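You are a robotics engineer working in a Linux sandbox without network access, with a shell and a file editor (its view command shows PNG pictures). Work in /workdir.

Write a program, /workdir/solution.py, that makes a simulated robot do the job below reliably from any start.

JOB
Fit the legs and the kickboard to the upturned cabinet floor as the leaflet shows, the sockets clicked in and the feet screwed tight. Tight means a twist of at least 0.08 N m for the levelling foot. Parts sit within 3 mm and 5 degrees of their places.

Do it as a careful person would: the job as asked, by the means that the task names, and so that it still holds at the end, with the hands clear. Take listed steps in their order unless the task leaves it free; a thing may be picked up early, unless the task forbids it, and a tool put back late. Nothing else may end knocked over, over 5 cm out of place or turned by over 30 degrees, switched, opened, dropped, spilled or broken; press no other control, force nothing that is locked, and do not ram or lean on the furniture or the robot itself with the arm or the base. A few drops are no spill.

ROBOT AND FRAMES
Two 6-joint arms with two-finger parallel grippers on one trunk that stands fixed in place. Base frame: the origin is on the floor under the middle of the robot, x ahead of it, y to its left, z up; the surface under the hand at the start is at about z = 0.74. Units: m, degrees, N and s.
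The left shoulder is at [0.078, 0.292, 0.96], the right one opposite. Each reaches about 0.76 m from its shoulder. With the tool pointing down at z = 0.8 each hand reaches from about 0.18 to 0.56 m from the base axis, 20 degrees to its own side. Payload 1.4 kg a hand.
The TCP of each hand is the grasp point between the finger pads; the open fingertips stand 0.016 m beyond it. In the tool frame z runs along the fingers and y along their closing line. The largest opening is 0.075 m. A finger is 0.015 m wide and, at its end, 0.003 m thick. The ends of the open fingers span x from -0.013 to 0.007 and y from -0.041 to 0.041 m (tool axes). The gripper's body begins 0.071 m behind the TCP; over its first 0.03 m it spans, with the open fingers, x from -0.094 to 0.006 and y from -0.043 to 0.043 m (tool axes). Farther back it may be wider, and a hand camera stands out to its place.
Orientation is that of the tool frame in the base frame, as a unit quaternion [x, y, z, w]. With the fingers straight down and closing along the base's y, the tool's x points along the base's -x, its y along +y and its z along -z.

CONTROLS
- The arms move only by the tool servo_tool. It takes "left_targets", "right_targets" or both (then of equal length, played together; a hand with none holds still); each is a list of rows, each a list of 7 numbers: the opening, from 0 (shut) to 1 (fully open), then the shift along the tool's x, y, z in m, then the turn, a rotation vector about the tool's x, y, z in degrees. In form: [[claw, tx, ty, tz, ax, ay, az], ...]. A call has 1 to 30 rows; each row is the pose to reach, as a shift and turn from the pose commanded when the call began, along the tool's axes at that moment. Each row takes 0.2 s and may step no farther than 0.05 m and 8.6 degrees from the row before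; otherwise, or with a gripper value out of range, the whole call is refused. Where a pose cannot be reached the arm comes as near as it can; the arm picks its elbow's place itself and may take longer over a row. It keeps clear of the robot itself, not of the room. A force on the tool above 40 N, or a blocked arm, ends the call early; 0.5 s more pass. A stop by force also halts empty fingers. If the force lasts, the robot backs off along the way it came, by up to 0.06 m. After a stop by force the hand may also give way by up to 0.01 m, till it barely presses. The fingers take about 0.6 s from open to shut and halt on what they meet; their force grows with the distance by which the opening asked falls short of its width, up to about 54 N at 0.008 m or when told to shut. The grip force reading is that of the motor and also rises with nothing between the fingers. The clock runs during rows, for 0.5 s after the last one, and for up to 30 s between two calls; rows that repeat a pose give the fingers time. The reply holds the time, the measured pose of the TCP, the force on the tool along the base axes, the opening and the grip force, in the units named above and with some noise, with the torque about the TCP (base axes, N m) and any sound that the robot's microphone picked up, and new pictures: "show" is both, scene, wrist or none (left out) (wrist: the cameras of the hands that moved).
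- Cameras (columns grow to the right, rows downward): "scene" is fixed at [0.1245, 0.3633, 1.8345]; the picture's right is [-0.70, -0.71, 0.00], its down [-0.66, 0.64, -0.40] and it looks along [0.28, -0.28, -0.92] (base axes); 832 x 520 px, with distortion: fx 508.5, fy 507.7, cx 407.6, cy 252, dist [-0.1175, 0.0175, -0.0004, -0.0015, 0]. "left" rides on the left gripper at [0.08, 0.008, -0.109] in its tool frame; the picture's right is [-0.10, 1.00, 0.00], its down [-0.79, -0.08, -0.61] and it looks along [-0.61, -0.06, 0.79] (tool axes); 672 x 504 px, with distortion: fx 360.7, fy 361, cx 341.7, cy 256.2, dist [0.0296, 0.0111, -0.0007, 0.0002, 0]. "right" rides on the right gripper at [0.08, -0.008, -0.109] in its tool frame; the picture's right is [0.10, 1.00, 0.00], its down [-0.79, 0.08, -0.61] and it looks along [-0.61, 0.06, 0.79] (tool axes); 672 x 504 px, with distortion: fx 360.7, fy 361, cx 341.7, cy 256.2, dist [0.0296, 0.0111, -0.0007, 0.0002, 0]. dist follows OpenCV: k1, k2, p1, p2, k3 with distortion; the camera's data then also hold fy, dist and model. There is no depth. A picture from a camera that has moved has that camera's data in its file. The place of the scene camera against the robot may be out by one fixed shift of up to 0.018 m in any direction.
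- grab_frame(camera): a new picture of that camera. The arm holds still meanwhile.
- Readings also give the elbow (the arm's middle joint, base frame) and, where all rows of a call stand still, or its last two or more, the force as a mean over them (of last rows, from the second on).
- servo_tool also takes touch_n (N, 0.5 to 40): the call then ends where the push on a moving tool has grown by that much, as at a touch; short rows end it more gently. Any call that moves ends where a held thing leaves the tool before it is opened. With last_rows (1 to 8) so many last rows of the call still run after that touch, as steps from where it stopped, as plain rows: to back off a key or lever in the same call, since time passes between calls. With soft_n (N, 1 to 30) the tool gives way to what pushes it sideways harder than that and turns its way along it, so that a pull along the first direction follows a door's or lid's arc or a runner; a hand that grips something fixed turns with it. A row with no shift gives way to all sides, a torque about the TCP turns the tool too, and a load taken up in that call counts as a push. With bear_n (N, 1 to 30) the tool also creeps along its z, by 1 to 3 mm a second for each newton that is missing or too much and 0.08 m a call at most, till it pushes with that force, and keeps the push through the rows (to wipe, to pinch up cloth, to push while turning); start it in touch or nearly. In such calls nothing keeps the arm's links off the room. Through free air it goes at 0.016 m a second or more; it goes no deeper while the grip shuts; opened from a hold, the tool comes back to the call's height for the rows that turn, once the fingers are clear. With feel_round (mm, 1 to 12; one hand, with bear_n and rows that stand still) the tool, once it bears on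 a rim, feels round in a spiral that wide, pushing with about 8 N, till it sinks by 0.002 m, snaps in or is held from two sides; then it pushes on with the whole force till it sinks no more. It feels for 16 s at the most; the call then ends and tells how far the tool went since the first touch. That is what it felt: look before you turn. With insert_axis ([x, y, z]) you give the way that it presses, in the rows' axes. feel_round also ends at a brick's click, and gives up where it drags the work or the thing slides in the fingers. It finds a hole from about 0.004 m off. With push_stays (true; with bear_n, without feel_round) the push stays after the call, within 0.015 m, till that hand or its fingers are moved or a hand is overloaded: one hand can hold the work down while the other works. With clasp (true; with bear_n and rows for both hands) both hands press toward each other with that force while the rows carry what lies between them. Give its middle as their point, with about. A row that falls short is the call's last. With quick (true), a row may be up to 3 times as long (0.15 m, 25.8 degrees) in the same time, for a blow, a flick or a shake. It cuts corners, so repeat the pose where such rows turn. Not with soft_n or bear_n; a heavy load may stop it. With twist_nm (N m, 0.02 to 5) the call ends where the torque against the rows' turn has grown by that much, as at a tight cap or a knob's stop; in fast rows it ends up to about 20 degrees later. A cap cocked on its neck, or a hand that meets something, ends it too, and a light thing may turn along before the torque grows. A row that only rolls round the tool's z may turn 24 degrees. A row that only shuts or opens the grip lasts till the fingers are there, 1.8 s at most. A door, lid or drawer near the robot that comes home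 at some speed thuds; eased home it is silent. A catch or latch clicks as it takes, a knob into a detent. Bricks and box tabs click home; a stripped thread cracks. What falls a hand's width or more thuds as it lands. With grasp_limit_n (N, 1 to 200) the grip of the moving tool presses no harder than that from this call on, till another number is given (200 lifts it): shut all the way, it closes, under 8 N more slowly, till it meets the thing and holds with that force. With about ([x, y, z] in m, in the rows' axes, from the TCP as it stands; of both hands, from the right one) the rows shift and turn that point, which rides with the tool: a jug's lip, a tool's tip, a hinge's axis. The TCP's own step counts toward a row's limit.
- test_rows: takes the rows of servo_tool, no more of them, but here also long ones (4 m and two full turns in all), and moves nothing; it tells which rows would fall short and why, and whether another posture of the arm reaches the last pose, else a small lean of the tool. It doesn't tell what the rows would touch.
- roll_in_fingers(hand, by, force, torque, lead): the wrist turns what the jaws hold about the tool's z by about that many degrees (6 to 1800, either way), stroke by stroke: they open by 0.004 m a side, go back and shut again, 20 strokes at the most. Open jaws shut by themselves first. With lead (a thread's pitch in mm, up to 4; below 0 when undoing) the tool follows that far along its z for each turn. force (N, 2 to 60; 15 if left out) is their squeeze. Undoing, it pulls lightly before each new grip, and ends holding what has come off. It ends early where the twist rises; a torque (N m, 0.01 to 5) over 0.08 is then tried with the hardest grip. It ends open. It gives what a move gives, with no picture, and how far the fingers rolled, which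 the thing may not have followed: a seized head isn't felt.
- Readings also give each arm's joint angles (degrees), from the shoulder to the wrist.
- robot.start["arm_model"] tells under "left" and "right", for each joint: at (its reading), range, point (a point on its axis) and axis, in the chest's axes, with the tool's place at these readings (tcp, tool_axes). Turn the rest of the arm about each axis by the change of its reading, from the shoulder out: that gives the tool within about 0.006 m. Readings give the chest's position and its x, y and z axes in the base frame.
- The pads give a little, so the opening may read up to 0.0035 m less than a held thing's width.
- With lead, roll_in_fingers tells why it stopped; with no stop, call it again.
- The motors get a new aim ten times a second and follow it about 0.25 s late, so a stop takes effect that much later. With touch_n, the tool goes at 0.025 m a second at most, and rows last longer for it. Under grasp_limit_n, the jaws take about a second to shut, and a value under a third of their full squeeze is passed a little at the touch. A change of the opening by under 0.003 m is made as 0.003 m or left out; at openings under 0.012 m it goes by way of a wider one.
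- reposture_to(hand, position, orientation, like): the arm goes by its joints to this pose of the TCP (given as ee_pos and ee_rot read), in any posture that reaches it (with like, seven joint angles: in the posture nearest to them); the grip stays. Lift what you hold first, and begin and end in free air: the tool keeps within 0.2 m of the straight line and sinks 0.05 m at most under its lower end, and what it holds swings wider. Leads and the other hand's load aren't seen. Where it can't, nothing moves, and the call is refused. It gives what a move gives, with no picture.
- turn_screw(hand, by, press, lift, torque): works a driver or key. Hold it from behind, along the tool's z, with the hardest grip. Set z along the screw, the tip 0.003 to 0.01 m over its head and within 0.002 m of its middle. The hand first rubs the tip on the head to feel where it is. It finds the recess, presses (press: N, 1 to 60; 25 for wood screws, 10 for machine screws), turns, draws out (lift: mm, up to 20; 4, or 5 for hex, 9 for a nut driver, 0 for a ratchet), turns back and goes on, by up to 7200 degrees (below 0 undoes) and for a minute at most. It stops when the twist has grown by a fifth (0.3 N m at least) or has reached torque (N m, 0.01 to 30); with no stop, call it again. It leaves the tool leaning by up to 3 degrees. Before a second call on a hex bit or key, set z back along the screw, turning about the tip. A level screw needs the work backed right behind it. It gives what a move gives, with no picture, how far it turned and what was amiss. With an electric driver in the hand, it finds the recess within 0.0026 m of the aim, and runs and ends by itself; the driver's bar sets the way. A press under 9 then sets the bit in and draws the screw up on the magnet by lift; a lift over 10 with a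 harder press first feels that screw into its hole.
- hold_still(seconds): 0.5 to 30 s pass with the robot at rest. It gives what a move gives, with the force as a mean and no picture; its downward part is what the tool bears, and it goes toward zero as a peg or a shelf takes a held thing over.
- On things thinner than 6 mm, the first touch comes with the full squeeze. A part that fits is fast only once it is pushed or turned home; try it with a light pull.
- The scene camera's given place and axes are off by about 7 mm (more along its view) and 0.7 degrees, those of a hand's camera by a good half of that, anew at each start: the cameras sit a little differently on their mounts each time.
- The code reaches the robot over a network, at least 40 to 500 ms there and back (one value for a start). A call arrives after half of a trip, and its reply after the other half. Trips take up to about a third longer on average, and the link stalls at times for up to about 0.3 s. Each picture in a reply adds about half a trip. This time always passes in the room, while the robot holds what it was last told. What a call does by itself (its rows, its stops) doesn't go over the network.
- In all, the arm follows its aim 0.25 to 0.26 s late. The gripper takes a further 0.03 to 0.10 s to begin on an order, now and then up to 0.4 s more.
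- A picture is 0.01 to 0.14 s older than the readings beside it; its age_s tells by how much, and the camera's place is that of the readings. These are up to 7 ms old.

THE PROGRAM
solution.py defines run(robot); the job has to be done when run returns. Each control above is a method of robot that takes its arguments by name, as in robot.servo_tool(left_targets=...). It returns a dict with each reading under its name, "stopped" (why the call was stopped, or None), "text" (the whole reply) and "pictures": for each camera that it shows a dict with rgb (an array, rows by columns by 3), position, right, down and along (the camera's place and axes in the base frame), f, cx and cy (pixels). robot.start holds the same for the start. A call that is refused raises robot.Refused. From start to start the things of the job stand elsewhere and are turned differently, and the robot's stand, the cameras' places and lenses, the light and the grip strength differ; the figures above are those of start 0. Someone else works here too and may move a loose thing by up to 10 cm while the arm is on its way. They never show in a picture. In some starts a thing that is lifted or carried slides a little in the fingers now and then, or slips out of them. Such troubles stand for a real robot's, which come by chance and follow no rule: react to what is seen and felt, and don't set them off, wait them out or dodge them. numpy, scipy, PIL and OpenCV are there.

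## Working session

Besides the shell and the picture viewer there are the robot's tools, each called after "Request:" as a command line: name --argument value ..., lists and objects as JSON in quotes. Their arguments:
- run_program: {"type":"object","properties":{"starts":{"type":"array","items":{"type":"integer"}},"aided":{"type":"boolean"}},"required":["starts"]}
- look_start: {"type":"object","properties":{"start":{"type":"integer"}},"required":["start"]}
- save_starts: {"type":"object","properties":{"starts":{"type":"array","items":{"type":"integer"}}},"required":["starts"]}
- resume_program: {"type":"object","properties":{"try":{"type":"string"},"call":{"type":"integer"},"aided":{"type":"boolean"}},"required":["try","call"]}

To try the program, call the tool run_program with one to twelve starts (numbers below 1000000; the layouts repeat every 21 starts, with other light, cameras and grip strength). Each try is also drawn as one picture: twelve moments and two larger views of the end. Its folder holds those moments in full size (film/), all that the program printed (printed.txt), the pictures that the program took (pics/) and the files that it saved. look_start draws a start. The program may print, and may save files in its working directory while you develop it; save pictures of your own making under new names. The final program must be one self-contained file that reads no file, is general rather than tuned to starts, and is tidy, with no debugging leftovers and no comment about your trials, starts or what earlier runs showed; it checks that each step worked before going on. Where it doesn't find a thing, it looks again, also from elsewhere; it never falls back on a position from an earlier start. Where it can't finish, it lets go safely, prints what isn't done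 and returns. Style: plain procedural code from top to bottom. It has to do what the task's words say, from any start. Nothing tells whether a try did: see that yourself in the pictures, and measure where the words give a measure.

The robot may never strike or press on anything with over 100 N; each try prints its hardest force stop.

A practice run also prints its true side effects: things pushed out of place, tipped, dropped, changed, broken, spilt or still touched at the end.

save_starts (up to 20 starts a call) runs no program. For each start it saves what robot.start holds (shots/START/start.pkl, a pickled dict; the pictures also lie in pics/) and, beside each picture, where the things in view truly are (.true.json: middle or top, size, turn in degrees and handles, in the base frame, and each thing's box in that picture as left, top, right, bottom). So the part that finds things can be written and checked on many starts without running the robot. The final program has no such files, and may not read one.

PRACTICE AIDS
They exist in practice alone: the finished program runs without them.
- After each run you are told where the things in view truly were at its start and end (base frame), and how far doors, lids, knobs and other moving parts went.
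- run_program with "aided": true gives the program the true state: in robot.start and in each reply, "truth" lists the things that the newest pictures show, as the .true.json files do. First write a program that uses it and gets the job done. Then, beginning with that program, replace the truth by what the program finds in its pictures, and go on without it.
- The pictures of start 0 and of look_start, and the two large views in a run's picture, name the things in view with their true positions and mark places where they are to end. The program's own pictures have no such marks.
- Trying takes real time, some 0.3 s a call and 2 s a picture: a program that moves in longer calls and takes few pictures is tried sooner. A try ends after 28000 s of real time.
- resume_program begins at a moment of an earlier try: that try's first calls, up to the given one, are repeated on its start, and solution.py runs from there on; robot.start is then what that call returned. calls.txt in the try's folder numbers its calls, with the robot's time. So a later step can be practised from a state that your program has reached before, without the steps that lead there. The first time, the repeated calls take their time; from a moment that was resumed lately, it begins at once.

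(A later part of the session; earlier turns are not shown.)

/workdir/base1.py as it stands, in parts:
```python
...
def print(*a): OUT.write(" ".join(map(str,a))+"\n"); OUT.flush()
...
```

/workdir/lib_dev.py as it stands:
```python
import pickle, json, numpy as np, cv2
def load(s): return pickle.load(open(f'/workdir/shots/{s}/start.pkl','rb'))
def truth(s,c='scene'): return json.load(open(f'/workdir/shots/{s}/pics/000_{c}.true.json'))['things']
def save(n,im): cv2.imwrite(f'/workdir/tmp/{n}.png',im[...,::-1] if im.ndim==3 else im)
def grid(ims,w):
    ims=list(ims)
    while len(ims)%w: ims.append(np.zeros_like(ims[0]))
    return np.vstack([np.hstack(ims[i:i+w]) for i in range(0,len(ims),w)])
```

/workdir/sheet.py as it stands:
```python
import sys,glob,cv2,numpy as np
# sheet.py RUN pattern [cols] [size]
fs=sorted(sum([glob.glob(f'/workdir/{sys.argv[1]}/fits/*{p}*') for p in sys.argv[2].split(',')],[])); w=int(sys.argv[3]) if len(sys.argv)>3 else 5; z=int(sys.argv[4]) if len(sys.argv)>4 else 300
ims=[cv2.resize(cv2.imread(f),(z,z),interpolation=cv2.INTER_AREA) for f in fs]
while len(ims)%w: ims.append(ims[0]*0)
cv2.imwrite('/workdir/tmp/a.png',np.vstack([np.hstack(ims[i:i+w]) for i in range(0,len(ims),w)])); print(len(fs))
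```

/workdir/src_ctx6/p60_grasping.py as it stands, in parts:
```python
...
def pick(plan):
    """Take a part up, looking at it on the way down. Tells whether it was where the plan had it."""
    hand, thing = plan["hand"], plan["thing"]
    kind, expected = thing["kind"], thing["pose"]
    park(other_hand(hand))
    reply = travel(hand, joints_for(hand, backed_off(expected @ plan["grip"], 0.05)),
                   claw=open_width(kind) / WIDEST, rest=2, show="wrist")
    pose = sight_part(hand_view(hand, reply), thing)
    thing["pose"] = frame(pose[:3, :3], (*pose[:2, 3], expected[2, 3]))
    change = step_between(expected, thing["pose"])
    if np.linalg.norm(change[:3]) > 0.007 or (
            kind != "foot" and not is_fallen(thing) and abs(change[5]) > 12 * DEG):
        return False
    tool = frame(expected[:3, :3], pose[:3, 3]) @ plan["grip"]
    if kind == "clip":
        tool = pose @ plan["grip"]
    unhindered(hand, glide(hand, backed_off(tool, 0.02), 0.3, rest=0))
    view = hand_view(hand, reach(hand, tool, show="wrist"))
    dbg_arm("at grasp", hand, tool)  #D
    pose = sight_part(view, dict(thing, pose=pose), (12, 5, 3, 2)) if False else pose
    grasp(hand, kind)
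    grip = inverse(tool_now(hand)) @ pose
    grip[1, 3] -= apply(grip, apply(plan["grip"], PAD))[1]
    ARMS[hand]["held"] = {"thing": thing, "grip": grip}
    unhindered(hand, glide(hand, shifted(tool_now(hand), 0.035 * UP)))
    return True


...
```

View /workdir/tmp/a.png

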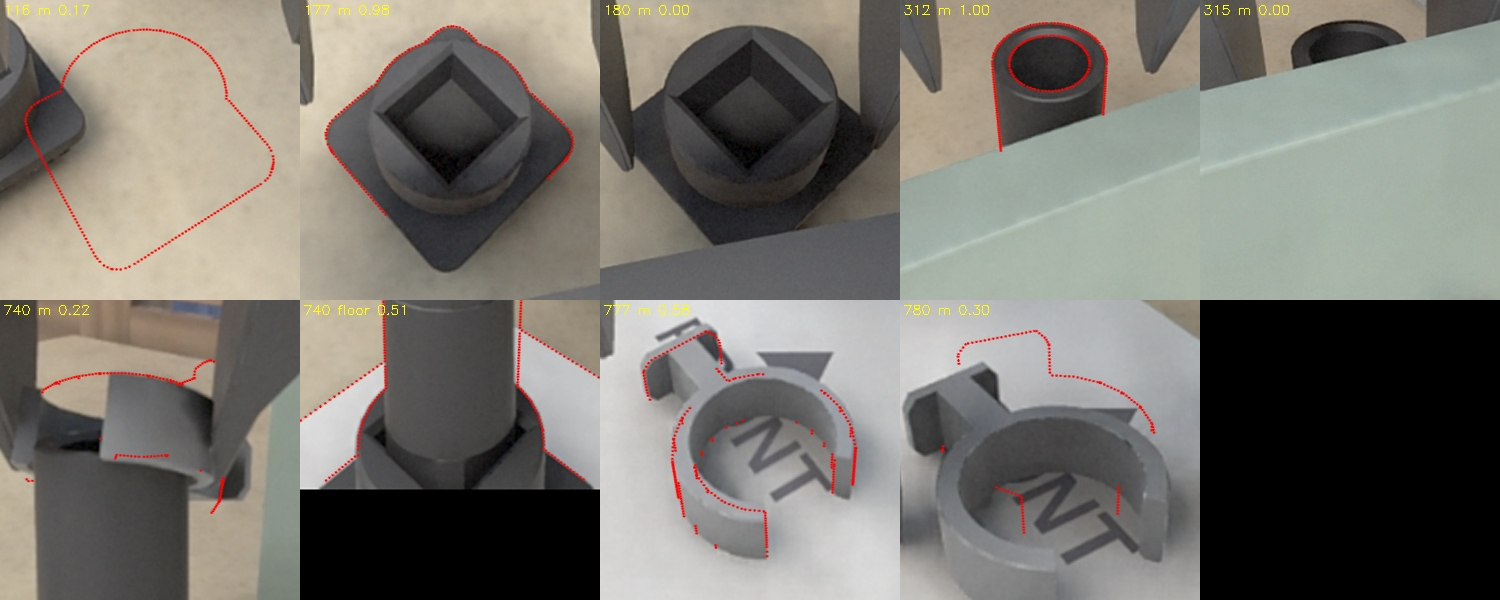

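```bash
cd /workdir && for s in 0 2 9 12; do ls -l --time-style=full-iso runs/031_start$s/out.txt runs/031_start$s/solution.py | awk '{print $7,$9}'; ls -l --time-style=full-iso runs/031_start$s/fits | awk 'NR>1{print $7,$9}' | sed -n '1p;30p;60p;$p'; done; head -5 runs/031_start0/calls.txt; tail -3 runs/031_start0/calls.txt; nproc
```

```text
22:11:33.887766463 runs/031_start0/out.txt
21:31:59.856536828 runs/031_start0/solution.py
21:36:18.395135828 0064_001_m_socket.jpg
21:37:43.449171368 0109_030_floor_holes.jpg
21:47:01.292440148 0304_060_floor_holes.jpg
22:11:31.792403560 0780_242_m_clip.jpg
22:22:17.011789968 runs/031_start2/out.txt
21:32:01.811578452 runs/031_start2/solution.py
21:36:12.725191706 0059_001_m_socket.jpg
21:38:09.179735125 0116_030_floor_holes.jpg
21:40:21.259978072 0180_060_m_leg.jpg
22:14:21.761438039 0733_111_m_leg.jpg
22:40:48.912204367 runs/031_start9/out.txt
21:32:00.442819343 runs/031_start9/solution.py
21:36:13.282959313 0060_001_m_socket.jpg
21:38:18.819675770 0120_030_m_socket.jpg
21:39:31.735957384 0151_060_m_socket.jpg
22:18:41.615606690 0929_292_m_foot.jpg
22:23:33.343932942 runs/031_start12/out.txt
21:32:01.385538087 runs/031_start12/solution.py
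21:35:51.903688175 0060_001_m_socket.jpg
21:40:51.705166848 0178_030_m_socket.jpg
21:43:07.071919709 0242_060_m_leg.jpg
22:21:37.595490941 1012_210_m_foot.jpg
1 2.4 s servo_tool
2 4.5 s servo_tool
3 6.9 s servo_tool
4 9.2 s servo_tool
5 12.7 s servo_tool
780 2200.2 s servo_tool
781 2203.1 s servo_tool
782 2205.7 s servo_tool
2
```

```bash
cd /workdir && cat > tmp/lg.sh <<'E'
#!/bin/bash
# lg.sh RUN from to
awk -v a=$2 -v b=$3 '$1>=a && $1<=b' /workdir/runs/$1/out.txt | grep -v -E "s confirm|s part |s leaflet" | sed -E 's/ sd \[[^]]*\]//; s/  +/ /g; s/\[ /[/g; s/\. / /g; s/\.\]/]/g' | cut -c1-${4:-190}
E
chmod +x tmp/lg.sh; tmp/lg.sh 031_start0 712 745
```

```text
712 2009s fit floor holes 0.91 220 d [-0.1 0.1 -1.6 -0.1 0.5 -0 ] at [376.6 159.1 754.4] -92.8 0.5
712 2009s hover clip 0 5.45 [0.3 -0.9 0 ]
714 2013s fit m clip 0.87 122 d [0.2 0.1 -0.2 -1 1.4 0.7] at [328 126.3 874.5] -91.9 1.6
717 2019s fit floor holes 0.87 212 d [0.1 0.2 -1.4 -0.1 0.4 -0.1] at [376.7 159.3 754.6] -92.9 0.4
717 2019s hover clip 0 5.93 [-0 -0 0]
719 2022s fit floor holes 0.87 216 d [0.1 -0.1 -1.6 -0.1 0.5 0 ] at [376.8 159.2 754.4] -92.9 0.5
719 2022s hover clip 0 7.22 [1.1 1.1 0 ]
721 2026s fit floor holes 0.90 222 d [-0.1 0.2 -1.6 -0.1 0.5 0 ] at [376.7 159.4 754.4] -92.9 0.6
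721 2026s hover clip 0 7.49 [-0.1 0.5 0 ]
723 2029s fit floor holes 0.90 227 d [-0.1 0.1 -1.5 -0.1 0.5 0 ] at [376.6 159.5 754.5] -92.8 0.5
723 2029s hover clip 0 5.74 [1.2 -1 0 ]
725 2034s fit m clip 0.84 119 d [-0.6 -0.5 0.4 -0.4 0.3 0.1] at [324.5 123.6 866.6] -92.5 1.6
728 2039s fit floor holes 0.89 218 d [0.5 0.2 -1.5 -0.1 0.5 0 ] at [377.1 159.7 754.5] -92.8 0.5
728 2039s hover clip 0 9.63 [0.1 1.9 0 ]
730 2042s fit floor holes 0.91 223 d [-0.6 -0.4 -1.6 -0.1 0.5 0.1] at [376.5 159.4 754.4] -92.8 0.5
730 2042s hover clip 0 7.13 [1.6 -1.2 0 ]
732 2046s fit floor holes 0.92 228 d [0.2 -0.1 -1.5 -0 0.5 -0.1] at [376.7 159.2 754.5] -92.8 0.5
732 2046s hover clip 0 2.45 [-0.3 -0 0 ]
733 2047s dropped err -0.4 0.2 0.8 -0.3 0.3 0.1 lag 0.2 1.8 0.3 -0.8 0.4 0.3 F 0 -1 2 T -0.07 0.07 0.04
734 2049s lower 65 0 err 3.2 1.6 69.5 0.3 -0.8 -0.2 lag 0.2 1.3 1.3 -1.3 0.3 0.3 F 3 5 7 T -0.14 0.13 0.04
734 2049s fit floor holes 0.82 221 d [0.1 0.1 -1.4 -0.2 0.6 0.1] at [376.8 159.3 754.6] -92.8 0.7
734 2049s landed 2 err 3.1 1.5 -3.7 0.5 -1 -0.3 lag 0.2 1.3 1.3 -1.3 0.3 0.3 F 3 5 7 T -0.14 0.13 0.04
735 2055s lower 30 0 err 7.1 9.9 61.5 2.8 -2.5 -0.3 lag 0.1 3.6 2.2 -1.5 -1.5 0.2 F 2 2 13 T -0.13 0.08 0.01
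737 2062s lower 5 0 err 12.8 13.4 59.1 3.8 -3.7 0.4 lag 0.6 5.4 3.6 -2.9 -1.5 1.6 F -1 -2 18 T -0.18 -0.04 0.06
739 2070s lower -1 4 err 12.8 15.2 57 4.5 -4 0.1 lag 0.5 7.6 3.9 -0.8 -1.9 1.2 F -2 -5 22 T -0.17 -0.05 0
740 2072s fit m clip 0.22 18 d [-0.1 -2.9 2.9 4.5 -0.4 -0.5] at [392.3 172.1 847.2] -93.4 10.1
740 2072s fit floor holes 0.51 142 d [2 2.3 -2.5 -0.4 0 -0.6] at [378.8 161.6 753.5] -93.3 0.4
740 2072s TROUBLE the cabinet floor isn't where it was
743 2080s fit m clip 0.16 29 d [5.8 -4.9 -0.4 -0 -2.6 2.2] at [368.2 23.8 795.2] 2.1 3.0
743 2080s fit m clip 0.14 22 d [0.3 2.2 0.3 -3.6 -0.3 2.3] at [362.7 30.9 788.9] 2.3 3.9
743 2080s fit m clip 0.11 27 d [7 -4.6 9.1 3.4 3.2 1.3] at [369.4 24 790.7] 1.2 4.2
743 2080s fit m clip 0.19 25 d [-3.6 2.2 1.1 -2.6 -7.1 2.9] at [360.8 28.3 796.2] 2.6 17.4
743 2080s fit m clip 0.15 24 d [1.5 0.5 5.6 1.4 0.7 3 ] at [365.8 26.5 793.6] 2.9 9.0
743 2080s fit m clip 0.17 40 d [1.1 -2.7 -4.6 3.5 1.5 1.5] at [365.4 23.3 776.4] 1.4 6.9
743 2080s fit m clip 0.20 33 d [1.1 0.4 -3 -2.5 -1.8 1.5] at [361.6 31.6 793.7] 1.3 6.5
743 2080s fit m clip 0.15 24 d [-2.2 1.5 -4.1 -1.5 -3.1 0.3] at [358.3 32.7 785.6] 0.3 6.7
743 2080s fit m clip 0.13 31 d [7.8 -5.4 6 3.2 3.1 1.8] at [368.3 25.8 788.7] 1.6 13.9
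743 2080s fit m clip 0.34 56 d [2.3 -1.2 8 -4.2 -5.2 3.9] at [368.6 22.1 803 ] 3.7 27.0
743 2080s fit m clip 0.21 45 d [0 -1.4 -4.6 -4.3 -1.9 -1.9] at [366.4 22 783.5] -1.6 25.1
743 2080s fit m clip 0.14 30 d [5.7 -5.9 3.6 1.6 2.7 -0.8] at [372.1 17.5 784.6] -0.5 17.6
743 2080s fit m clip 0.14 19 d [7.3 -5.5 8.2 5.4 5 0.7] at [366.1 28 806.5] 0.4 26.9
743 2080s fit m clip 0.20 33 d [-1.4 5 -2.7 -2.3 -1 0.5] at [357.4 38.5 788.7] 0.2 17.0
743 2080s fit m clip 0.15 35 d [5.6 -5.4 2.4 -1.8 -0.4 -1.1] at [364.4 28.1 786.8] -1.5 17.9
744 2080s ! servo_tool {'stopped': "stopped in row 7 (right hand): the force on the tool changed by as much as was asked; the commanded pose now lies on the row's line, as far along as the t
```

```bash
cd /workdir && cat > tmp/sm.py <<'E'
import sys,re,glob
# sm.py RUNPATTERN : one line a step
for d in sorted(sum([glob.glob('/workdir/runs/'+p) for p in sys.argv[1:]],[]),key=lambda s:(s.split('start')[0],int(s.split('start')[1]))):
    print('==',d.split('/')[-1]); seg=[]; segs=[]
    for l in open(d+'/out.txt'):
        if ' STATE' in l: segs.append(seg); seg=[]
        seg.append(l)
    segs.append(seg)
    for s in segs[1:]:
        t=''.join(s); n=s[0].split()[0]; o=[]
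        m=re.search(r'PLAN (\w+) \[(.*?)\] tilt (\d+) (\w+) seat (\w+) slant (\d+) pad \[(.*?)\]',t)
        if m: o.append('%s(%s)%s %s>%s s%s p%s'%(m[1],','.join(x.rstrip('.') for x in m[2].split()[:2]),'' if int(m[3])<10 else 't'+m[3],m[4][0],m[5][0],m[6],m[7].split()[-1].rstrip('.')))
        m=re.search(r'STROKE (\w+) (\d+) (\S+)',t)
        if m: o.append('screw %s n%s p%s strokes %d h %s'%(m[1][0],m[2],m[3],t.count(' turned '),','.join('%.0f'%float(x) for x in re.findall(r'foot height (\S+)',t))))
        for k in ('at grasp','hover','landed','pushed','sliding'):
            if ' '+k+' ' in t: o.append('%s%d'%(k.split()[-1][:3],t.count(' '+k+' ')))
        if 'snap' in t: o.append('snap')
        o+=['!'+x[:50] for x in re.findall(r"'heard': '((?!snap).*?)'",t)]
        o+=['!stop:'+x[:28] for x in re.findall(r"'stopped': .stopped in row \d+ \(\w+ hand\): (?!the twist|the torque)(.*?);",t)]
        o+=['TROUBLE '+x[:50] for x in re.findall(r'TROUBLE (.*)',t)]
        if 'Traceback' in t: o.append('CRASH '+t[t.index('Traceback'):][-200:])
        o+=re.findall(r'cpu \d+ s',t)
        print(n,s[0].split()[1],*o)
E
python3 tmp/sm.py '031_start0' '031_start9' '031_start12'
```

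```text
== 031_start0
62 159s socket(454,463) l>2 s10 p28 gra1 hov2 lan1 snap
82 229s socket(350,311) l>3 s10 p28 gra1 hov8 lan1 snap
114 292s socket(283,446) l>0 s10 p28 TROUBLE a socket isn't where it was
151 382s socket(211,513) l>0 s10 p28 gra1 hov3 lan1 snap
174 458s socket(215,349) l>1 s10 p28 TROUBLE a socket isn't where it was
213 560s socket(216,348) l>1 s10 p28 TROUBLE a socket isn't where it was
247 672s socket(217,349) l>1 s10 p28 TROUBLE a socket isn't where it was
281 786s socket(216,350) l>1 s10 p28 gra2 hov2 lan1 snap
310 876s leg(565,135) l>2 s15 p60 TROUBLE a leg isn't where it was
349 975s leg(343,520) l>2 s10 p60 gra1 hov2 lan1 pus1
371 1047s leg(564,132) l>3 s15 p60 TROUBLE a leg isn't where it was
403 1135s leg(565,133) l>3 s15 p60 TROUBLE a leg isn't where it was
439 1252s leg(567,129) l>3 s15 p60 TROUBLE a leg isn't where it was
475 1369s leg(431,323) l>3 s10 p60 gra1 hov2 lan1 pus1
497 1444s leg(565,131) l>0 s15 p60 TROUBLE a leg isn't where it was
532 1532s leg(510,281) l>0 s10 p60 gra3 hov3 lan1 pus1
559 1612s leg(565,132) l>1 s15 p60 TROUBLE a leg isn't where it was
596 1702s leg(565,131) l>1 s15 p60 TROUBLE a leg isn't where it was
630 1815s leg(568,132) l>1 s15 p60 gra2 hov7 lan5 pus1
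675 1933s clip(282,-195) r>2 s28 p14 gra1 hov17 lan2 !stop:the force on the tool change TROUBLE the cabinet floor isn't where it was
775 2159s clip(371,23) l>2 s12 p13 TROUBLE a clip isn't where it was
782 2206s cpu 768 s
== 031_start9
59 184s socket(323,421) l>3 s10 p28 gra1 hov4 lan2 snap
85 275s socket(564,477) l>2 s15 p29 gra3 hov2 lan1 snap
111 341s socket(663,379) l>N s35 p30 gra1
128 385s socket(352,218) l>1 s10 p28
130 392s socket(356,224) l>1 s10 p28 gra1 hov6 lan1 snap
158 459s socket(387,572) l>0 s10 p28 gra1 hov1 lan1 snap
177 506s leg(460,432) l>3 s10 p60 gra1 hov3 lan1 pus1
200 562s leg(638,561) l>2 s40 p62 gra4 hov2 lan1 pus1
228 634s leg(252,512) l>1 s10 p60 gra1 hov3 lan1 pus1
252 696s leg(569,589) l>0 s30 p61
254 704s leg(571,588) l>0 s30 p61 gra4 hov1 lan1 pus1
279 761s clip(292,-72) r>3 s24 p14 TROUBLE a clip isn't where it was
313 860s clip(293,-74) l>3 s4 p12 gra1 hov4 lan2 pus1
342 963s clip(290,-248) l>2 s28 p14 gra3 hov2 lan1 pus1
371 1041s foot(626,-166) r>3 s25 p53 gra2 hov16 TROUBLE the foot doesn't go into its place
465 1291s foot(305,152) l>3 s10 p52 gra2 hov13 lan1 pus1
516 1438s screw l n27 p0 strokes 8 h 13,14,12,11,9,8,6,4,2
582 1635s foot(501,4) l>2 s20 p53 gra3 hov8 lan1 pus1
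621 1728s screw l n27 p0 strokes 8 h 13,14,12,11,9,7,6,4,2
688 1926s foot(455,-260) r>1 s10 p52 gra1 hov2 lan1 pus1
714 1997s screw l n27 p0 strokes 8 h 14,14,13,10,9,8,6,4,3
783 2202s foot(246,64) l>0 s25 p53 TROUBLE the left arm was stopped: out of reach
816 2301s foot(246,64) l>0 s25 p53 TROUBLE the left arm was stopped: out of reach
854 2440s foot(246,64) l>0 s20 p53 TROUBLE a foot isn't where it was
890 2576s foot(246,64) l>0 s20 p53 TROUBLE a foot isn't where it was
926 2710s foot(246,64) l>0 s25 p53 !thud TROUBLE the left arm was stopped: out of reach
995 2974s TROUBLE a foot isn't to be found
1055 3209s TROUBLE a foot isn't to be found
1112 3442s TROUBLE a foot isn't to be found
1167 3665s TROUBLE a foot isn't to be found
1223 3897s TROUBLE a foot isn't to be found
1284 4137s TROUBLE a foot isn't to be found
1285 4170s cpu 939 s
== 031_start12
58 145s socket(468,302) l>2 s10 p28 gra1 hov2 lan1 snap
78 216s socket(436,468) l>3 s15 p29 gra1 hov4 lan1 snap
103 268s socket(345,290) l>0 s10 p28 TROUBLE a socket isn't where it was
137 353s socket(271,501) l>0 s10 p28 TROUBLE a socket isn't where it was
173 469s socket(272,499) l>0 s10 p28 gra1 hov2 lan1 snap
196 543s socket(344,289) l>1 s10 p28 gra1 hov4 lan1 snap
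222 603s leg(522,432) l>2 s10 p60 gra3 hov1 lan1 pus1
245 652s leg(663,420) l>3 s35 p62 TROUBLE a leg isn't where it was
279 743s leg(665,82) l>N s55 p62
281 776s leg(667,87) l>N s50 p62 TROUBLE a leg isn't where it was
317 869s leg(662,421) l>3 s35 p62
319 904s leg(665,84) l>N s50 p62 gra2 TROUBLE a leg isn't where it was
362 1007s leg(666,83) l>N s45 p85
364 1042s leg(667,85) l>N s45 p85 TROUBLE a leg isn't where it was
399 1134s leg(669,86) l>N s55 p62
401 1170s leg(666,83) l>N s65 p62
405 1191s leg(665,86) l>N s65 p62 gra2
425 1238s leg(617,317) l>3 s20 p61 gra3 hov4 lan1 pus1
455 1301s leg(446,62) l>0 s10 p60 TROUBLE a leg isn't where it was
490 1389s leg(664,421) l>0 s35 p62 gra2 hov1 lan1 pus1
513 1465s leg(446,61) l>1 s10 p60 gra2 hov2 lan1 pus1
536 1511s clip(326,-181) l>2 s20 p14 gra1 hov5 lan1 pus1
564 1570s clip(311,-315) r>3 s12 p13 gra1 hov2 lan1 pus1
590 1630s foot(235,-192) l>2 s15 p52 TROUBLE a foot isn't where it was
631 1744s foot(236,-190) l>2 s15 p52 gra4 hov1 lan1 pus1
659 1829s screw l n27 p0 strokes 8 h 14,15,13,12,10,8,7,5,3
725 2004s foot(578,-267) r>3 s15 p52 TROUBLE a foot isn't where it was
757 2090s foot(658,-350)t72 r>3 s42 p53 gra2 hov2 lan1 pus1
783 2173s screw r n27 p0 strokes 8 h 13,15,13,11,9,8,6,4,3
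850 2349s foot(620,-128) r>0 s30 p53 gra3 !stop:the held thing left the tool TROUBLE the right arm was stopped: stopped in row 6 (right
892 2455s foot(398,-401) r>1 s10 p52 gra1 hov2 lan1 pus1
916 2532s screw l n27 p0 strokes 0 h  TROUBLE the left arm was stopped: out of reach
952 2622s screw l n27 p0 strokes 8 h 15,15,13,12,10,8,7,5,3
1021 2834s TROUBLE no hand can take a foot to its place
1053 2918s TROUBLE no hand can take a foot to its place
1055 2946s cpu 686 s
```

```bash
cd /workdir && tmp/lg.sh 031_start9 783 789 420; tmp/lg.sh 031_start9 926 936 420; tmp/lg.sh 031_start12 916 922 420
```

```text
783 2202s STATE step
783 2202s PLAN foot [246 64 772] tilt 0 left seat 0 slant 25 pad [0 0 53] [58 16 130 26 113 72]
784 2207s fit m foot 0.93 42 d [-3.3 -2.3 2.1 0 -0 0.9] at [242.5 61.3 742.5] 0.6 0.1
787 2211s ! servo_tool {'left hand out of reach, approached as far as the arm can': "row 4 (row 4: the arm would meet the robot's body; short by 0.003 m and 0.0 degrees)"}
788 2214s TROUBLE the left arm was stopped: out of reach
926 2710s WORLD floor[380, 189, 748] stand[562, 193, 755] block[503, -117, 761] board[562, 194, 803] leaflet[780, -50, 872] foot[246, 64, 772]
926 2710s STATE step
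926 2710s PLAN foot [246 64 772] tilt 0 left seat 0 slant 25 pad [0 0 53] [59 18 129 29 114 78]
929 2749s fit m foot 0.89 40 d [-1.8 -1.5 2.3 0 0 -3.9] at [244.3 62.6 742.1] 1.4 0.1
932 2753s ! servo_tool {'left hand out of reach, approached as far as the arm can': "row 4 (row 4: the arm would meet the robot's body; short by 0.005 m and 1.0 degrees)"}
933 2756s TROUBLE the left arm was stopped: out of reach
934 2756s ! servo_tool {'heard': 'thud'}
916 2532s fit floor holes 0.95 435 d [1.2 0.7 0.3 0 -0.2 -0 ] at [286.8 -81.2 756.3] -91.5 0.2
916 2532s fit m foot 0.99 124 d [-1.5 -1.5 2 -0.8 0.9 0.1] at [285.1 -82.8 840.6] 88.6 1.0
916 2532s seated? foot [1.6 -1.4 14 -0.9 -0.8 0 ] -179.91
916 2532s truth foot [0.3, -0.081, 0.87] [0.838, 0.902] yaw 89 tilt 0
916 2532s STATE step
916 2532s STROKE left 27 0
920 2541s ! servo_tool {'left hand out of reach, approached as far as the arm can': 'row 9 (row 9: joint 4 at its end (1 is at the shoulder); short by 0.031 m and 4.0 degrees)'}
921 2544s TROUBLE the left arm was stopped: out of reach
```

```bash
cd /workdir && python3 tmp/sm.py '031_start2'; grep WORLD runs/031_start2/out.txt | sed 's/, /,/g' | cut -c1-520 | head -5
```

```text
== 031_start2
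58 173s socket(491,436) l>3 s10 p28 gra1 hov5 lan1 snap
85 265s socket(481,537) l>2 s10 p28 gra1 hov1 lan1 snap
103 309s socket(325,513) l>1 s10 p28 gra2 hov3 lan1 snap
127 368s socket(578,589) l>0 s25 p30
130 376s socket(584,594) l>0 s27 p38 gra2 hov3 lan1 snap
156 435s leg(650,451) l>3 s35 p62 gra2 hov3 lan1 pus1
183 502s leg(577,479) l>2 s20 p61 TROUBLE a leg isn't where it was
216 601s leg(578,482) l>2 s20 p61 gra4 hov2 lan1 pus1
244 695s leg(381,611) l>1 s10 p60 gra1 hov1 lan1 pus1
265 746s leg(660,310) l>0 s30 p61 TROUBLE a leg isn't where it was
301 847s leg(654,312) l>0 s30 p61 TROUBLE a leg isn't where it was
339 984s leg(660,311) l>0 s30 p61 TROUBLE a leg isn't where it was
372 1116s leg(657,312) l>0 s30 p61 TROUBLE a leg isn't where it was
411 1254s leg(656,314) l>0 s30 p61
413 1289s leg(660,312) l>0 s30 p61
414 1293s leg(661,312) l>0 s30 p61 gra2 TROUBLE a leg isn't where it was
484 1523s TROUBLE a leg isn't to be found
544 1754s TROUBLE a leg isn't to be found
603 1982s TROUBLE a leg isn't to be found
662 2214s TROUBLE a leg isn't to be found
721 2449s leg(585,155)t89 l>0 s100 p61 gra3 TROUBLE a leg isn't where it was
791 2709s TROUBLE a leg isn't to be found
851 2944s TROUBLE a leg isn't to be found
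853 2979s cpu 1175 s
58 173s WORLD floor[410,153,748] block[550,-158,761] board[604,157,803] stand[604,157,755] leaflet[835,-40,872] foot[366,-85,772] foot[425,-286,772] clip[341,-190,749] leg[381,609,789] socket[491,436,761] leg[650,451,787] leg[577,479,788] socket[325,513,758] socket[481,537,760] clip[322,-281,750] foot[673,-234,772] foot[568,-278,772] socket[578,589,761] leg[659,311,787]
216 601s WORLD floor[411,156,748] stand[604,157,755] block[549,-156,761] board[607,158,800] leaflet[835,-40,872] clip[323,-282,747] clip[341,-191,750] foot[427,-285,771] leg[578,482,787] leg[381,611,787] foot[365,-85,773] foot[674,-233,770] foot[566,-276,773] leg[660,310,784]
301 847s WORLD floor[410,153,748] stand[604,157,755] block[549,-158,762] board[604,155,802] leaflet[840,-35,872] clip[341,-191,749] foot[425,-286,773] foot[365,-85,773] clip[322,-282,750] foot[671,-235,773] foot[566,-278,773] leg[654,312,788]
339 984s WORLD floor[410,153,748] stand[604,157,755] block[548,-158,763] board[605,156,802] leaflet[835,-30,872] clip[341,-191,748] foot[424,-287,774] foot[366,-85,772] clip[322,-282,749] foot[668,-234,773] foot[564,-278,773] leg[660,311,785]
372 1116s WORLD floor[410,153,748] stand[604,157,755] block[549,-159,762] board[604,153,804] leaflet[840,-125,872] foot[426,-285,771] clip[323,-282,748] foot[366,-85,772] clip[341,-191,748] foot[566,-279,773] foot[672,-235,772] leg[657,312,788]
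```

View /workdir/runs/031_start2/film.png

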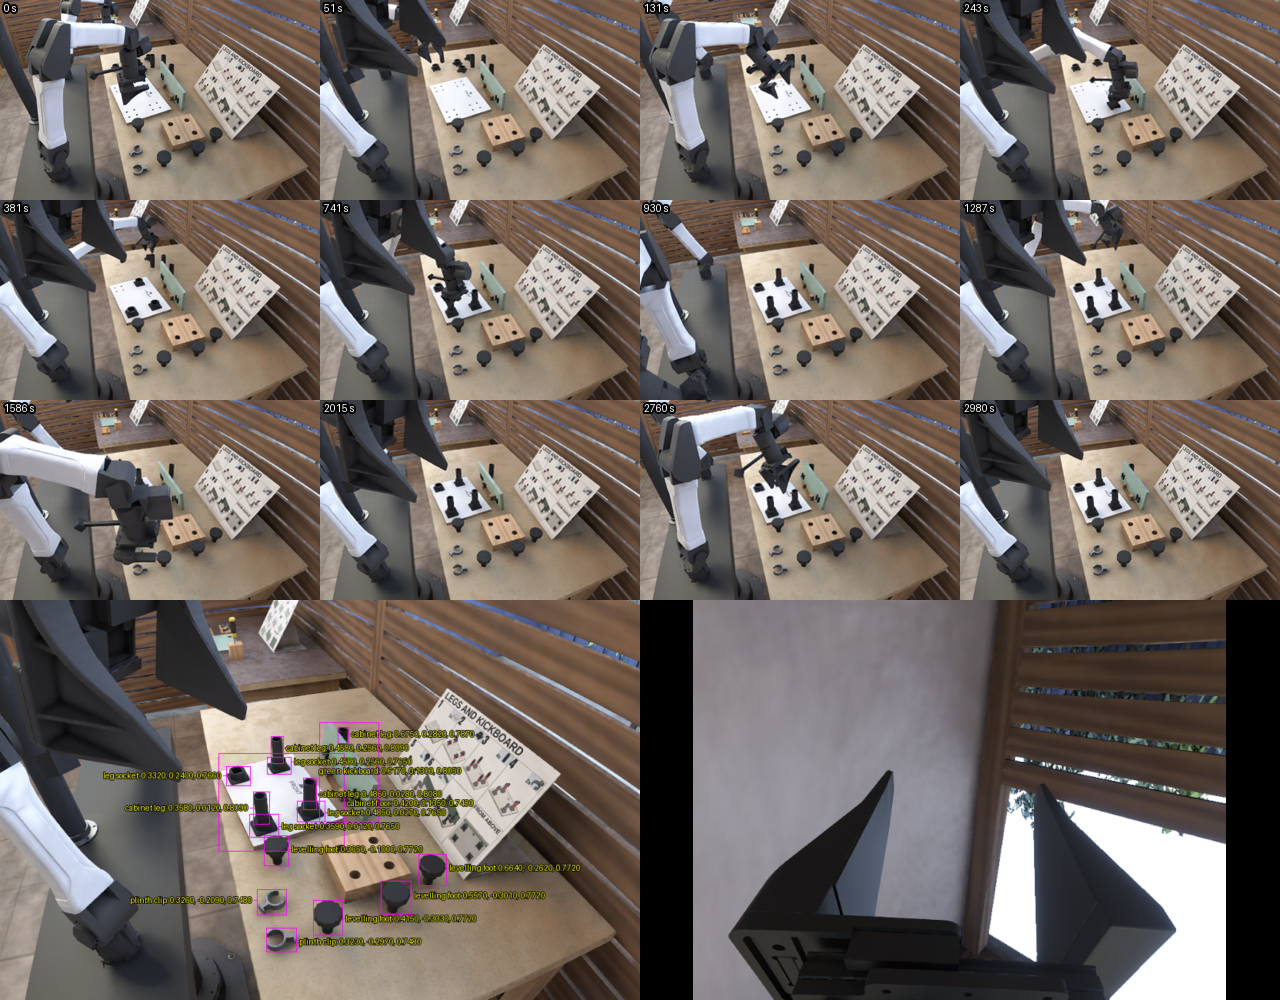

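```bash
cd /workdir && tmp/lg.sh 031_start12 725 730; tmp/lg.sh 031_start12 850 866 260;  grep WORLD runs/031_start12/out.txt | sed 's/, /,/g' | cut -c1-320 | tail -6; python3 sheet.py runs/031_start12 0729_,0857_,0858_,0859_,086,0759,0760,0761,0762 5
```

```text
725 2004s STATE step
725 2004s PLAN foot [578 -267 772] tilt 0 right seat 3 slant 15 pad [0 0 52] [4 60 55 50 90 1]
729 2022s fit m foot 0.22 28 d [-1 1.2 -1.7 -0 0 -4 ] at [576.9 -266.1 738.6] 5.7 0.1
729 2022s TROUBLE a foot isn't where it was
850 2349s STATE step
850 2349s PLAN foot [620 -128 773] tilt 0 right seat 0 slant 30 pad [0 0 53] [17 62 54 34 91 3]
852 2361s fit m foot 0.98 94 d [-0.8 -0.5 -2.3 0.1 0 2.5] at [619.6 -128.4 738.8] -5.8 0.1
855 2366s fit m foot 0.90 38 d [-1.4 0.3 0.9 -0.1 0 -1.4] at [618.2 -128 739.7] -7.2 0.1
855 2366s at grasp r tcp [618 -130.7 805.1] err [5.3 -1.3 6 0.5 -0.7 0 ] lag [0.3 1.6 1.7 -1.2 1.9 1.8] F [0.2 -0.5 2.6] T [0.0, 0.14, 0.11] o 74.9 0.1
857 2370s fit m foot 0.96 48 d [-1.9 -0.1 1.5 0 0 0.7] at [616.2 -128.2 741.3] -6.5 0.1
857 2370s at grasp r tcp [611.2 -132.3 797.1] err [0.5 -2.7 -3.5 -0.2 0.5 -0 ] lag [0.4 1.2 1.3 -1.4 1.8 1.9] F [-0.3 -1.5 2.1] T [0.07, 0.11, 0.11] o 74.9 0
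859 2373s fit m foot 0.98 44 d [-0.5 0.2 -0.1 -0 0 -0.3] at [615.8 -127.9 741.2] -6.8 0.1
859 2373s at grasp r tcp [610.3 -127.6 803.2] err [0 1.7 2.7 0 -0.3 -0.2] lag [0.1 1.5 1.1 -1.2 1.5 1.4] F [-0 -0.6 2.2] T [-0.01, 0.13, 0.08] o 74.9 0
860 2376s shut r tcp [610.4 -127.7 803 ] lag [0 1.5 1 -1.1 1.5 1.4] F [-1.1 -1 3.5] T [0.03, 0.2, 0.1] o 52.3 52.3
862 2378s ! servo_tool {'stopped': 'stopped in row 6 (right hand): the held thing left the tool; the commanded pose is now the measured one', 'stopped in row 6 (right hand)': 'the held thing left the tool; the commanded pose is now the measured one'}
862 2382s TROUBLE the right arm was stopped: stopped in row 6 (right hand): the held thing left the tool; the commanded pose is now the measured one
490 1389s WORLD floor[365,29,748] stand[550,27,755] block[482,-283,761] board[551,26,802] leaflet[790,-205,872] clip[311,-315,748] leg[664,421,788] foot[397,-400,772] clip[326,-181,748] leg[446,61,803] foot[235,-192,774] foot[580,-267,772] foot[623,-128,770]
631 1744s WORLD floor[365,30,748] stand[550,27,755] block[483,-282,760] board[550,27,803] leaflet[790,-210,872] foot[396,-400,773] foot[621,-129,772] foot[236,-190,772] foot[578,-267,772]
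757 2090s WORLD floor[365,29,748] stand[550,27,755] block[482,-284,760] board[550,26,804] leaflet[790,-205,872] foot[398,-400,771] foot[658,-350,759]t72 foot[620,-128,773]
892 2455s WORLD floor[365,31,748] stand[550,27,755] block[481,-284,761] board[551,28,803] leaflet[785,-205,872] foot[398,-401,771] foot[638,-129,758]t71
952 2622s WORLD floor[365,32,748] stand[550,27,755] block[484,-283,760] board[549,26,804] leaflet[785,-200,872] foot[634,-131,760]t71
1053 2918s WORLD floor[365,32,748] stand[550,27,755] block[480,-285,762] board[548,24,806] leaflet[785,-205,872] foot[632,-132,763]t71
6
```

View /workdir/runs/031_start12/film.png

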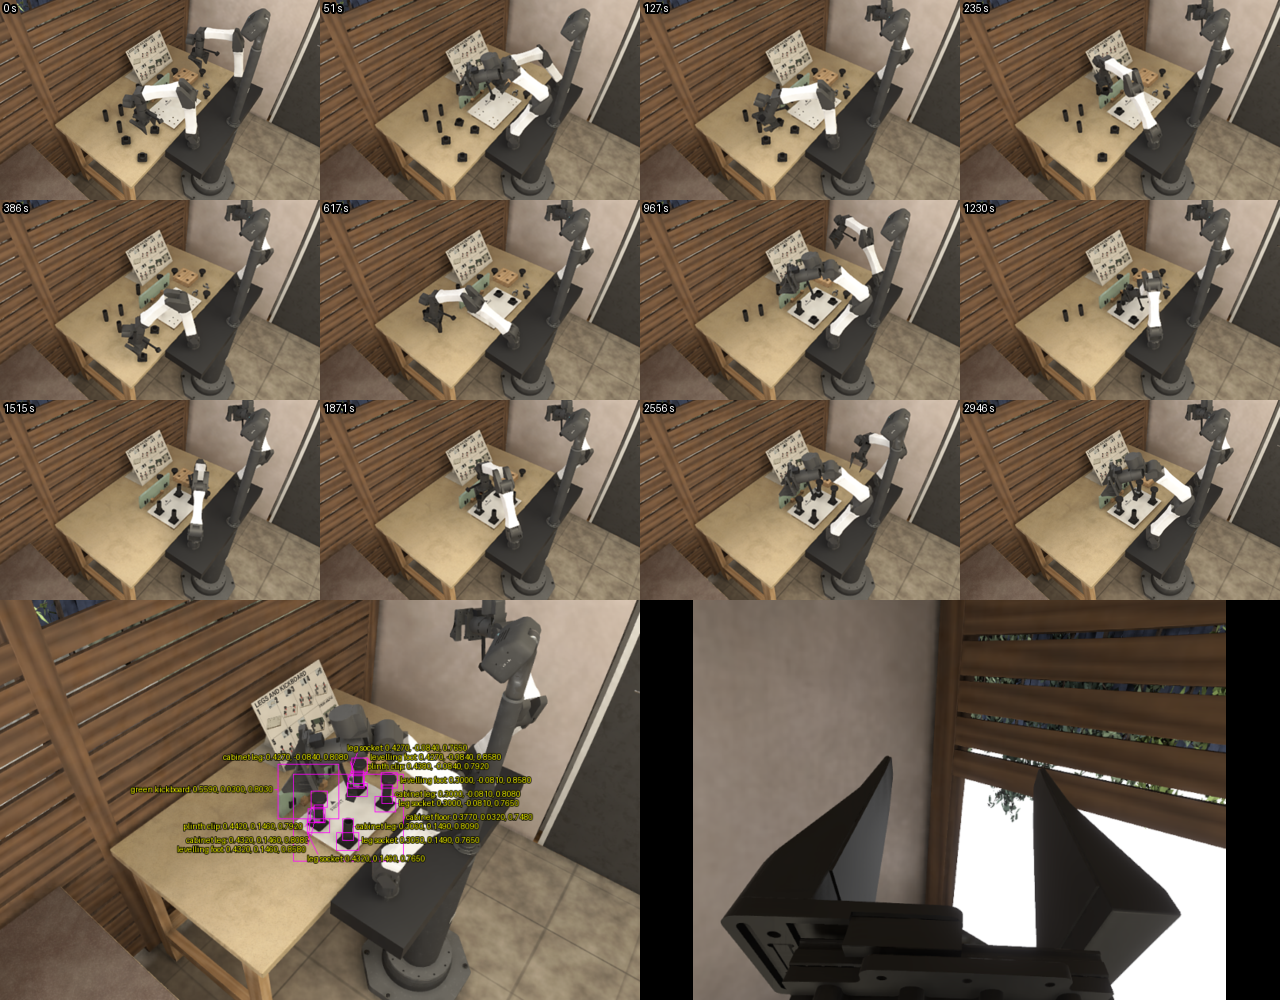

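```bash
cd /workdir && cat dev.py replay.py | head -80; cat > tmp/calls.py <<'E'
import sys,pickle,numpy as np
np.set_printoptions(suppress=True,linewidth=250,precision=3)
def records(run):
    f=open(f'/workdir/runs/{run}/log.pkl','rb')
    while True:
        try: yield pickle.load(f)
        except EOFError: return
if __name__=='__main__':
    a,b=int(sys.argv[2]),int(sys.argv[3])
    for l in records(sys.argv[1]):
        if l[0]=='call' and a<=l[1]<=b:
            k,r=l[3],l[4]; h='left' if 'left_targets' in k else 'right'
            print(l[1],l[2],h,len(k.get(h+'_targets',[])),{x:y for x,y in k.items() if 'targets' not in x},r.get('clock'),r.get(h+'_ee_pos'),r.get(h+'_joint angles'),r.get(h+'_wrist_force'),r.get(h+'_opening'),r.get(h+'_grasp_force'))
            if len(sys.argv)>4:
                for t in r.get('truth',[]):
                    if sys.argv[4] in t['name']: print('     ',t['centre'],t['foot_top_z'],t['yaw'],t['tilt'])
E
python3 tmp/calls.py 031_start12 723 731 foot;  python3 tmp/calls.py 031_start12 859 864 foot
```

```text
import glob as _g, pickle, json, sys
from lib_dev import *
for _f in sorted(_g.glob('/workdir/src/p*.py')): exec(compile(open(_f).read(),_f,'exec'))
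np.set_printoptions(suppress=True,linewidth=200,precision=2)
def rep_cam(p):
    U,_,V=np.linalg.svd(np.array([p['right'],p['down'],p['along']]).T); return frame(U@V,p['position'])
def rep_tool(r,h): return frame(Rotation.from_quat(r[h+'_ee_rot']).as_matrix(),r[h+'_ee_pos'])
def draw(view,things,others=(),scale=3,crop=True,size=None,gamma=.7):
    pts,n,c=visible_edges(view,list(things),list(others),2,1.5); U=project(view,pts)
    im=(255*np.clip(view['rgb']*.85,0,1)**gamma).astype(np.uint8)
    if crop:
        m=project(view,apply(things[0]['pose'],np.vstack([p['points'] for p in SHAPES[things[0]['kind']]]))); lo,hi=m.min(0),m.max(0); c=(lo+hi)/2; half=min(max(hi-lo)/2+12,330); scale=(size or 380)/2/half; o=c-half; sz=(size or 380,)*2
    else: o=np.zeros(2); sz=(int(im.shape[1]*scale),int(im.shape[0]*scale))
    im=cv2.warpAffine(im,np.array([[scale,0,-o[0]*scale],[0,scale,-o[1]*scale]]),sz,flags=cv2.INTER_CUBIC)
    for u in (U-o)*scale: cv2.circle(im,(int(u[0]*16),int(u[1]*16)),10,(255,0,0),-1,cv2.LINE_AA,4)
    return im
def readlog(run):
    f=open(f'/workdir/{run}/log.pkl','rb'); out=[]
    while True:
        try: out.append(pickle.load(f))
        except EOFError: return out
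_PM={}
def pic_file(run,call):
    import glob
    if run not in _PM:
        m={}
        for c in ('left','right','scene'):
            fs=sorted(glob.glob(f'/workdir/{run}/pics/*_{c}.png'),key=lambda f:int(f.split('/')[-1].split('_')[0]))
            ns=[0]+[l[1] for l in readlog(run) if l[0]=='call' and c in l[4].get('pictures',{})]
            m.update({(n,c):f for n,f in zip(ns,fs)})
        _PM[run]=m
    return _PM[run][call]
def full_view(run,v):
    return dict(v,rgb=cv2.imread(pic_file(run,v['call'] or (0,v['hand'] or 'scene')))[...,::-1].astype(np.float32)/np.float32(v['white']))
"""Replay robot: hands back the logged replies of a run, in order."""
from dev import *
import re
class Done(BaseException): pass
class Replay:
    class Refused(Exception): pass
    def __init__(s,run,upto=10**9):
        L=readlog(run); s.run=run; s.calls=[l for l in L if l[0]=='call' and l[1]<=upto]; s.i=0
        st=[l for l in L if l[0]=='start']
        s.start=s.full(0,st[0][1]) if st else load(int(re.search(r'start(\d+)',run).group(1)))
    def full(s,n,r):
        r=dict(r); r['pictures']={c:dict(p,call=(n,c),rgb=cv2.imread(pic_file(s.run,(n,c)))[...,::-1]) for c,p in r.get('pictures',{}).items()}; return r
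    def __getattr__(s,name):
        def f(**k):
            if s.i>=len(s.calls): raise Done()
            _,n,nm,kk,r=s.calls[s.i]; s.i+=1
            if nm!=name or set(kk)!=set(k): print('DIVERGED at',n,nm,name,set(kk)^set(k)); raise Done()
            return s.full(n,r)
        return f
723 servo_tool left 2 {} 2001.3 [0.4274, 0.1401, 0.8976] [17.9, 32.0, 0.0, 82.2, 62.0, 88.9, 55.5] [7.1, -1.5, 0.7] 0.0525 51.7
      [0.593, -0.263, 0.772] [0.74, 0.804] 76.0 0
      [0.431, 0.147, 0.859] [0.827, 0.891] 53.0 0
      [0.635, -0.124, 0.772] [0.74, 0.804] -67.0 0
      [0.411, -0.397, 0.772] [0.74, 0.804] -2.0 0
724 servo_tool left 4 {} 2002.9 [0.4273, 0.1402, 0.8976] [17.9, 31.9, 0.0, 82.2, 62.0, 88.9, 55.5] [7.6, -2.3, 0.0] 0.0749 0.1
      [0.593, -0.263, 0.772] [0.74, 0.804] 76.0 0
      [0.432, 0.146, 0.858] [0.826, 0.89] 55.0 0
      [0.635, -0.124, 0.772] [0.74, 0.804] -67.0 0
      [0.411, -0.397, 0.772] [0.74, 0.804] -2.0 0
725 servo_tool left 5 {} 2004.5 [0.4256, 0.141, 0.9263] [17.8, 29.9, 0.0, 78.8, 66.8, 88.9, 55.6] [0.1, 0.2, -3.4] 0.0749 0.1
      [0.593, -0.263, 0.772] [0.74, 0.804] 76.0 0
      [0.432, 0.146, 0.858] [0.826, 0.89] 55.0 0
      [0.635, -0.124, 0.772] [0.74, 0.804] -67.0 0
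      [0.411, -0.397, 0.772] [0.74, 0.804] -2.0 0
726 servo_tool left 8 {} 2014.3 [0.4295, 0.334, 1.1269] [-8.9, 1.0, 0.0, 75.9, 64.1, 88.8, 27.8] [-1.6, -1.0, -3.2] 0.0749 0.0
      [0.593, -0.263, 0.772] [0.74, 0.804] 76.0 0
      [0.432, 0.146, 0.858] [0.826, 0.89] 55.0 0
      [0.635, -0.124, 0.772] [0.74, 0.804] -67.0 0
      [0.411, -0.397, 0.772] [0.74, 0.804] -2.0 0
727 servo_tool left 8 {} 2016.5 [0.2704, 0.446, 1.2979] [-35.7, -26.7, 0.0, 73.2, 59.9, 88.1, -1.8] [1.0, -0.9, -3.2] 0.0749 0.1
      [0.593, -0.263, 0.772] [0.74, 0.804] 76.0 0
      [0.432, 0.146, 0.858] [0.826, 0.89] 55.0 0
      [0.635, -0.124, 0.772] [0.74, 0.804] -67.0 0
      [0.411, -0.397, 0.772] [0.74, 0.804] -2.0 0
728 servo_tool right 10 {} 2019.2 [0.5179, -0.4097, 1.1122] [-13.7, 19.1, 0.0, 59.8, 57.0, 89.9, 1.7] [-6.5, 0.7, -7.5] 0.0749 0.1
      [0.593, -0.263, 0.772] [0.74, 0.804] 76.0 0
      [0.432, 0.146, 0.858] [0.826, 0.89] 55.0 0
      [0.635, -0.124, 0.772] [0.74, 0.804] -67.0 0
      [0.411, -0.397, 0.772] [0.74, 0.804] -2.0 0
729 servo_tool right 10 {'show': 'wrist'} 2021.8 [0.5836, -0.2614, 0.8618] [4.1, 54.3, 0.0, 52.0, 54.3, 90.2, 2.5] [1.9, -0.6, 1.8] 0.0749 0.1
      [0.656, -0.33, 0.769] [0.725, 0.812] 52.0 77
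      [0.432, 0.146, 0.858] [0.826, 0.89] 55.0 0
      [0.635, -0.124, 0.772] [0.74, 0.804] -67.0 0
      [0.411, -0.397, 0.772] [0.74, 0.804] -2.0 0
730 servo_tool right 11 {'show': 'wrist'} 2024.9 [0.5275, -0.1232, 0.9474] [24.0, 47.8, 0.0, 44.4, 74.6, 113.0, 63.1] [-0.6, -0.9, -3.5] 0.0749 0.0
      [0.671, -0.345, 0.76] [0.714, 0.805] 56.0 71
      [0.432, 0.146, 0.858] [0.826, 0.89] 55.0 0
      [0.635, -0.124, 0.772] [0.74, 0.804] -67.0 0
      [0.411, -0.397, 0.772] [0.74, 0.804] -2.0 0
731 servo_tool right 9 {} 2027.3 [0.4473, -0.1338, 0.9814] [26.3, 33.4, 0.0, 60.3, 74.3, 100.5, 10.4] [7.0, 4.7, 2.4] 0.0749 0.0
      [0.671, -0.345, 0.76] [0.714, 0.805] 56.0 71
      [0.432, 0.146, 0.858] [0.826, 0.89] 55.0 0
      [0.635, -0.124, 0.772] [0.74, 0.804] -67.0 0
      [0.411, -0.397, 0.772] [0.74, 0.804] -2.0 0
859 servo_tool right 7 {'show': 'wrist'} 2373.4 [0.6251, -0.1207, 0.812] [17.4, 60.3, 0.0, 56.0, 29.9, 90.3, 3.8] [-0.9, -1.2, 2.7] 0.0749 0.0
      [0.427, -0.084, 0.858] [0.826, 0.89] 54.0 0
      [0.432, 0.146, 0.858] [0.826, 0.89] 55.0 0
      [0.635, -0.124, 0.772] [0.74, 0.804] -67.0 0
      [0.411, -0.397, 0.772] [0.74, 0.804] -2.0 0
860 servo_tool right 6 {'grasp_limit_n': 200} 2375.6 [0.6251, -0.1206, 0.8118] [17.4, 60.3, 0.0, 56.0, 29.8, 90.3, 3.8] [-1.7, -1.2, 3.4] 0.0523 52.3
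      [0.427, -0.084, 0.858] [0.826, 0.89] 54.0 0
      [0.432, 0.146, 0.858] [0.826, 0.89] 55.0 0
      [0.635, -0.123, 0.772] [0.74, 0.805] -66.0 1
      [0.411, -0.397, 0.772] [0.74, 0.804] -2.0 0
861 servo_tool right 11 {} 2378.4 [0.6212, -0.1227, 0.8379] [17.4, 58.7, 0.0, 52.7, 35.9, 90.3, 3.7] [-0.5, -1.3, -3.7] 0.0523 51.5
      [0.427, -0.084, 0.858] [0.826, 0.89] 54.0 0
      [0.432, 0.146, 0.858] [0.826, 0.89] 55.0 0
      [0.629, -0.124, 0.794] [0.761, 0.828] -66.0 2
      [0.411, -0.397, 0.772] [0.74, 0.804] -2.0 0
862 servo_tool right 12 {} 2381.6 [0.6225, -0.1262, 1.0045] [17.0, 53.0, 0.0, 28.4, 57.5, 90.2, 3.6] [1.9, 0.7, 0.9] 0.0 36.2
      [0.427, -0.084, 0.858] [0.826, 0.89] 54.0 0
      [0.432, 0.146, 0.858] [0.826, 0.89] 55.0 0
      [0.649, -0.127, 0.76] [0.723, 0.797] -63.0 71
      [0.411, -0.397, 0.772] [0.74, 0.804] -2.0 0
863 servo_tool right 4 {} 2383.6 [0.6208, -0.1264, 0.9986] [17.0, 53.3, 0.0, 28.8, 57.8, 90.2, 3.6] [6.1, 2.2, 2.5] 0.045 0.0
      [0.427, -0.084, 0.858] [0.826, 0.89] 54.0 0
      [0.432, 0.146, 0.858] [0.826, 0.89] 55.0 0
      [0.649, -0.127, 0.76] [0.723, 0.797] -63.0 71
      [0.411, -0.397, 0.772] [0.74, 0.804] -2.0 0
864 servo_tool right 2 {} 2384.6 [0.6206, -0.1262, 0.9985] [16.9, 52.9, 0.0, 29.6, 57.4, 90.2, 4.1] [-5.7, -1.3, -3.8] 0.045 0.0
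      [0.427, -0.084, 0.858] [0.826, 0.89] 54.0 0
      [0.432, 0.146, 0.858] [0.826, 0.89] 55.0 0
      [0.649, -0.127, 0.76] [0.723, 0.797] -63.0 71
      [0.411, -0.397, 0.772] [0.74, 0.804] -2.0 0
```

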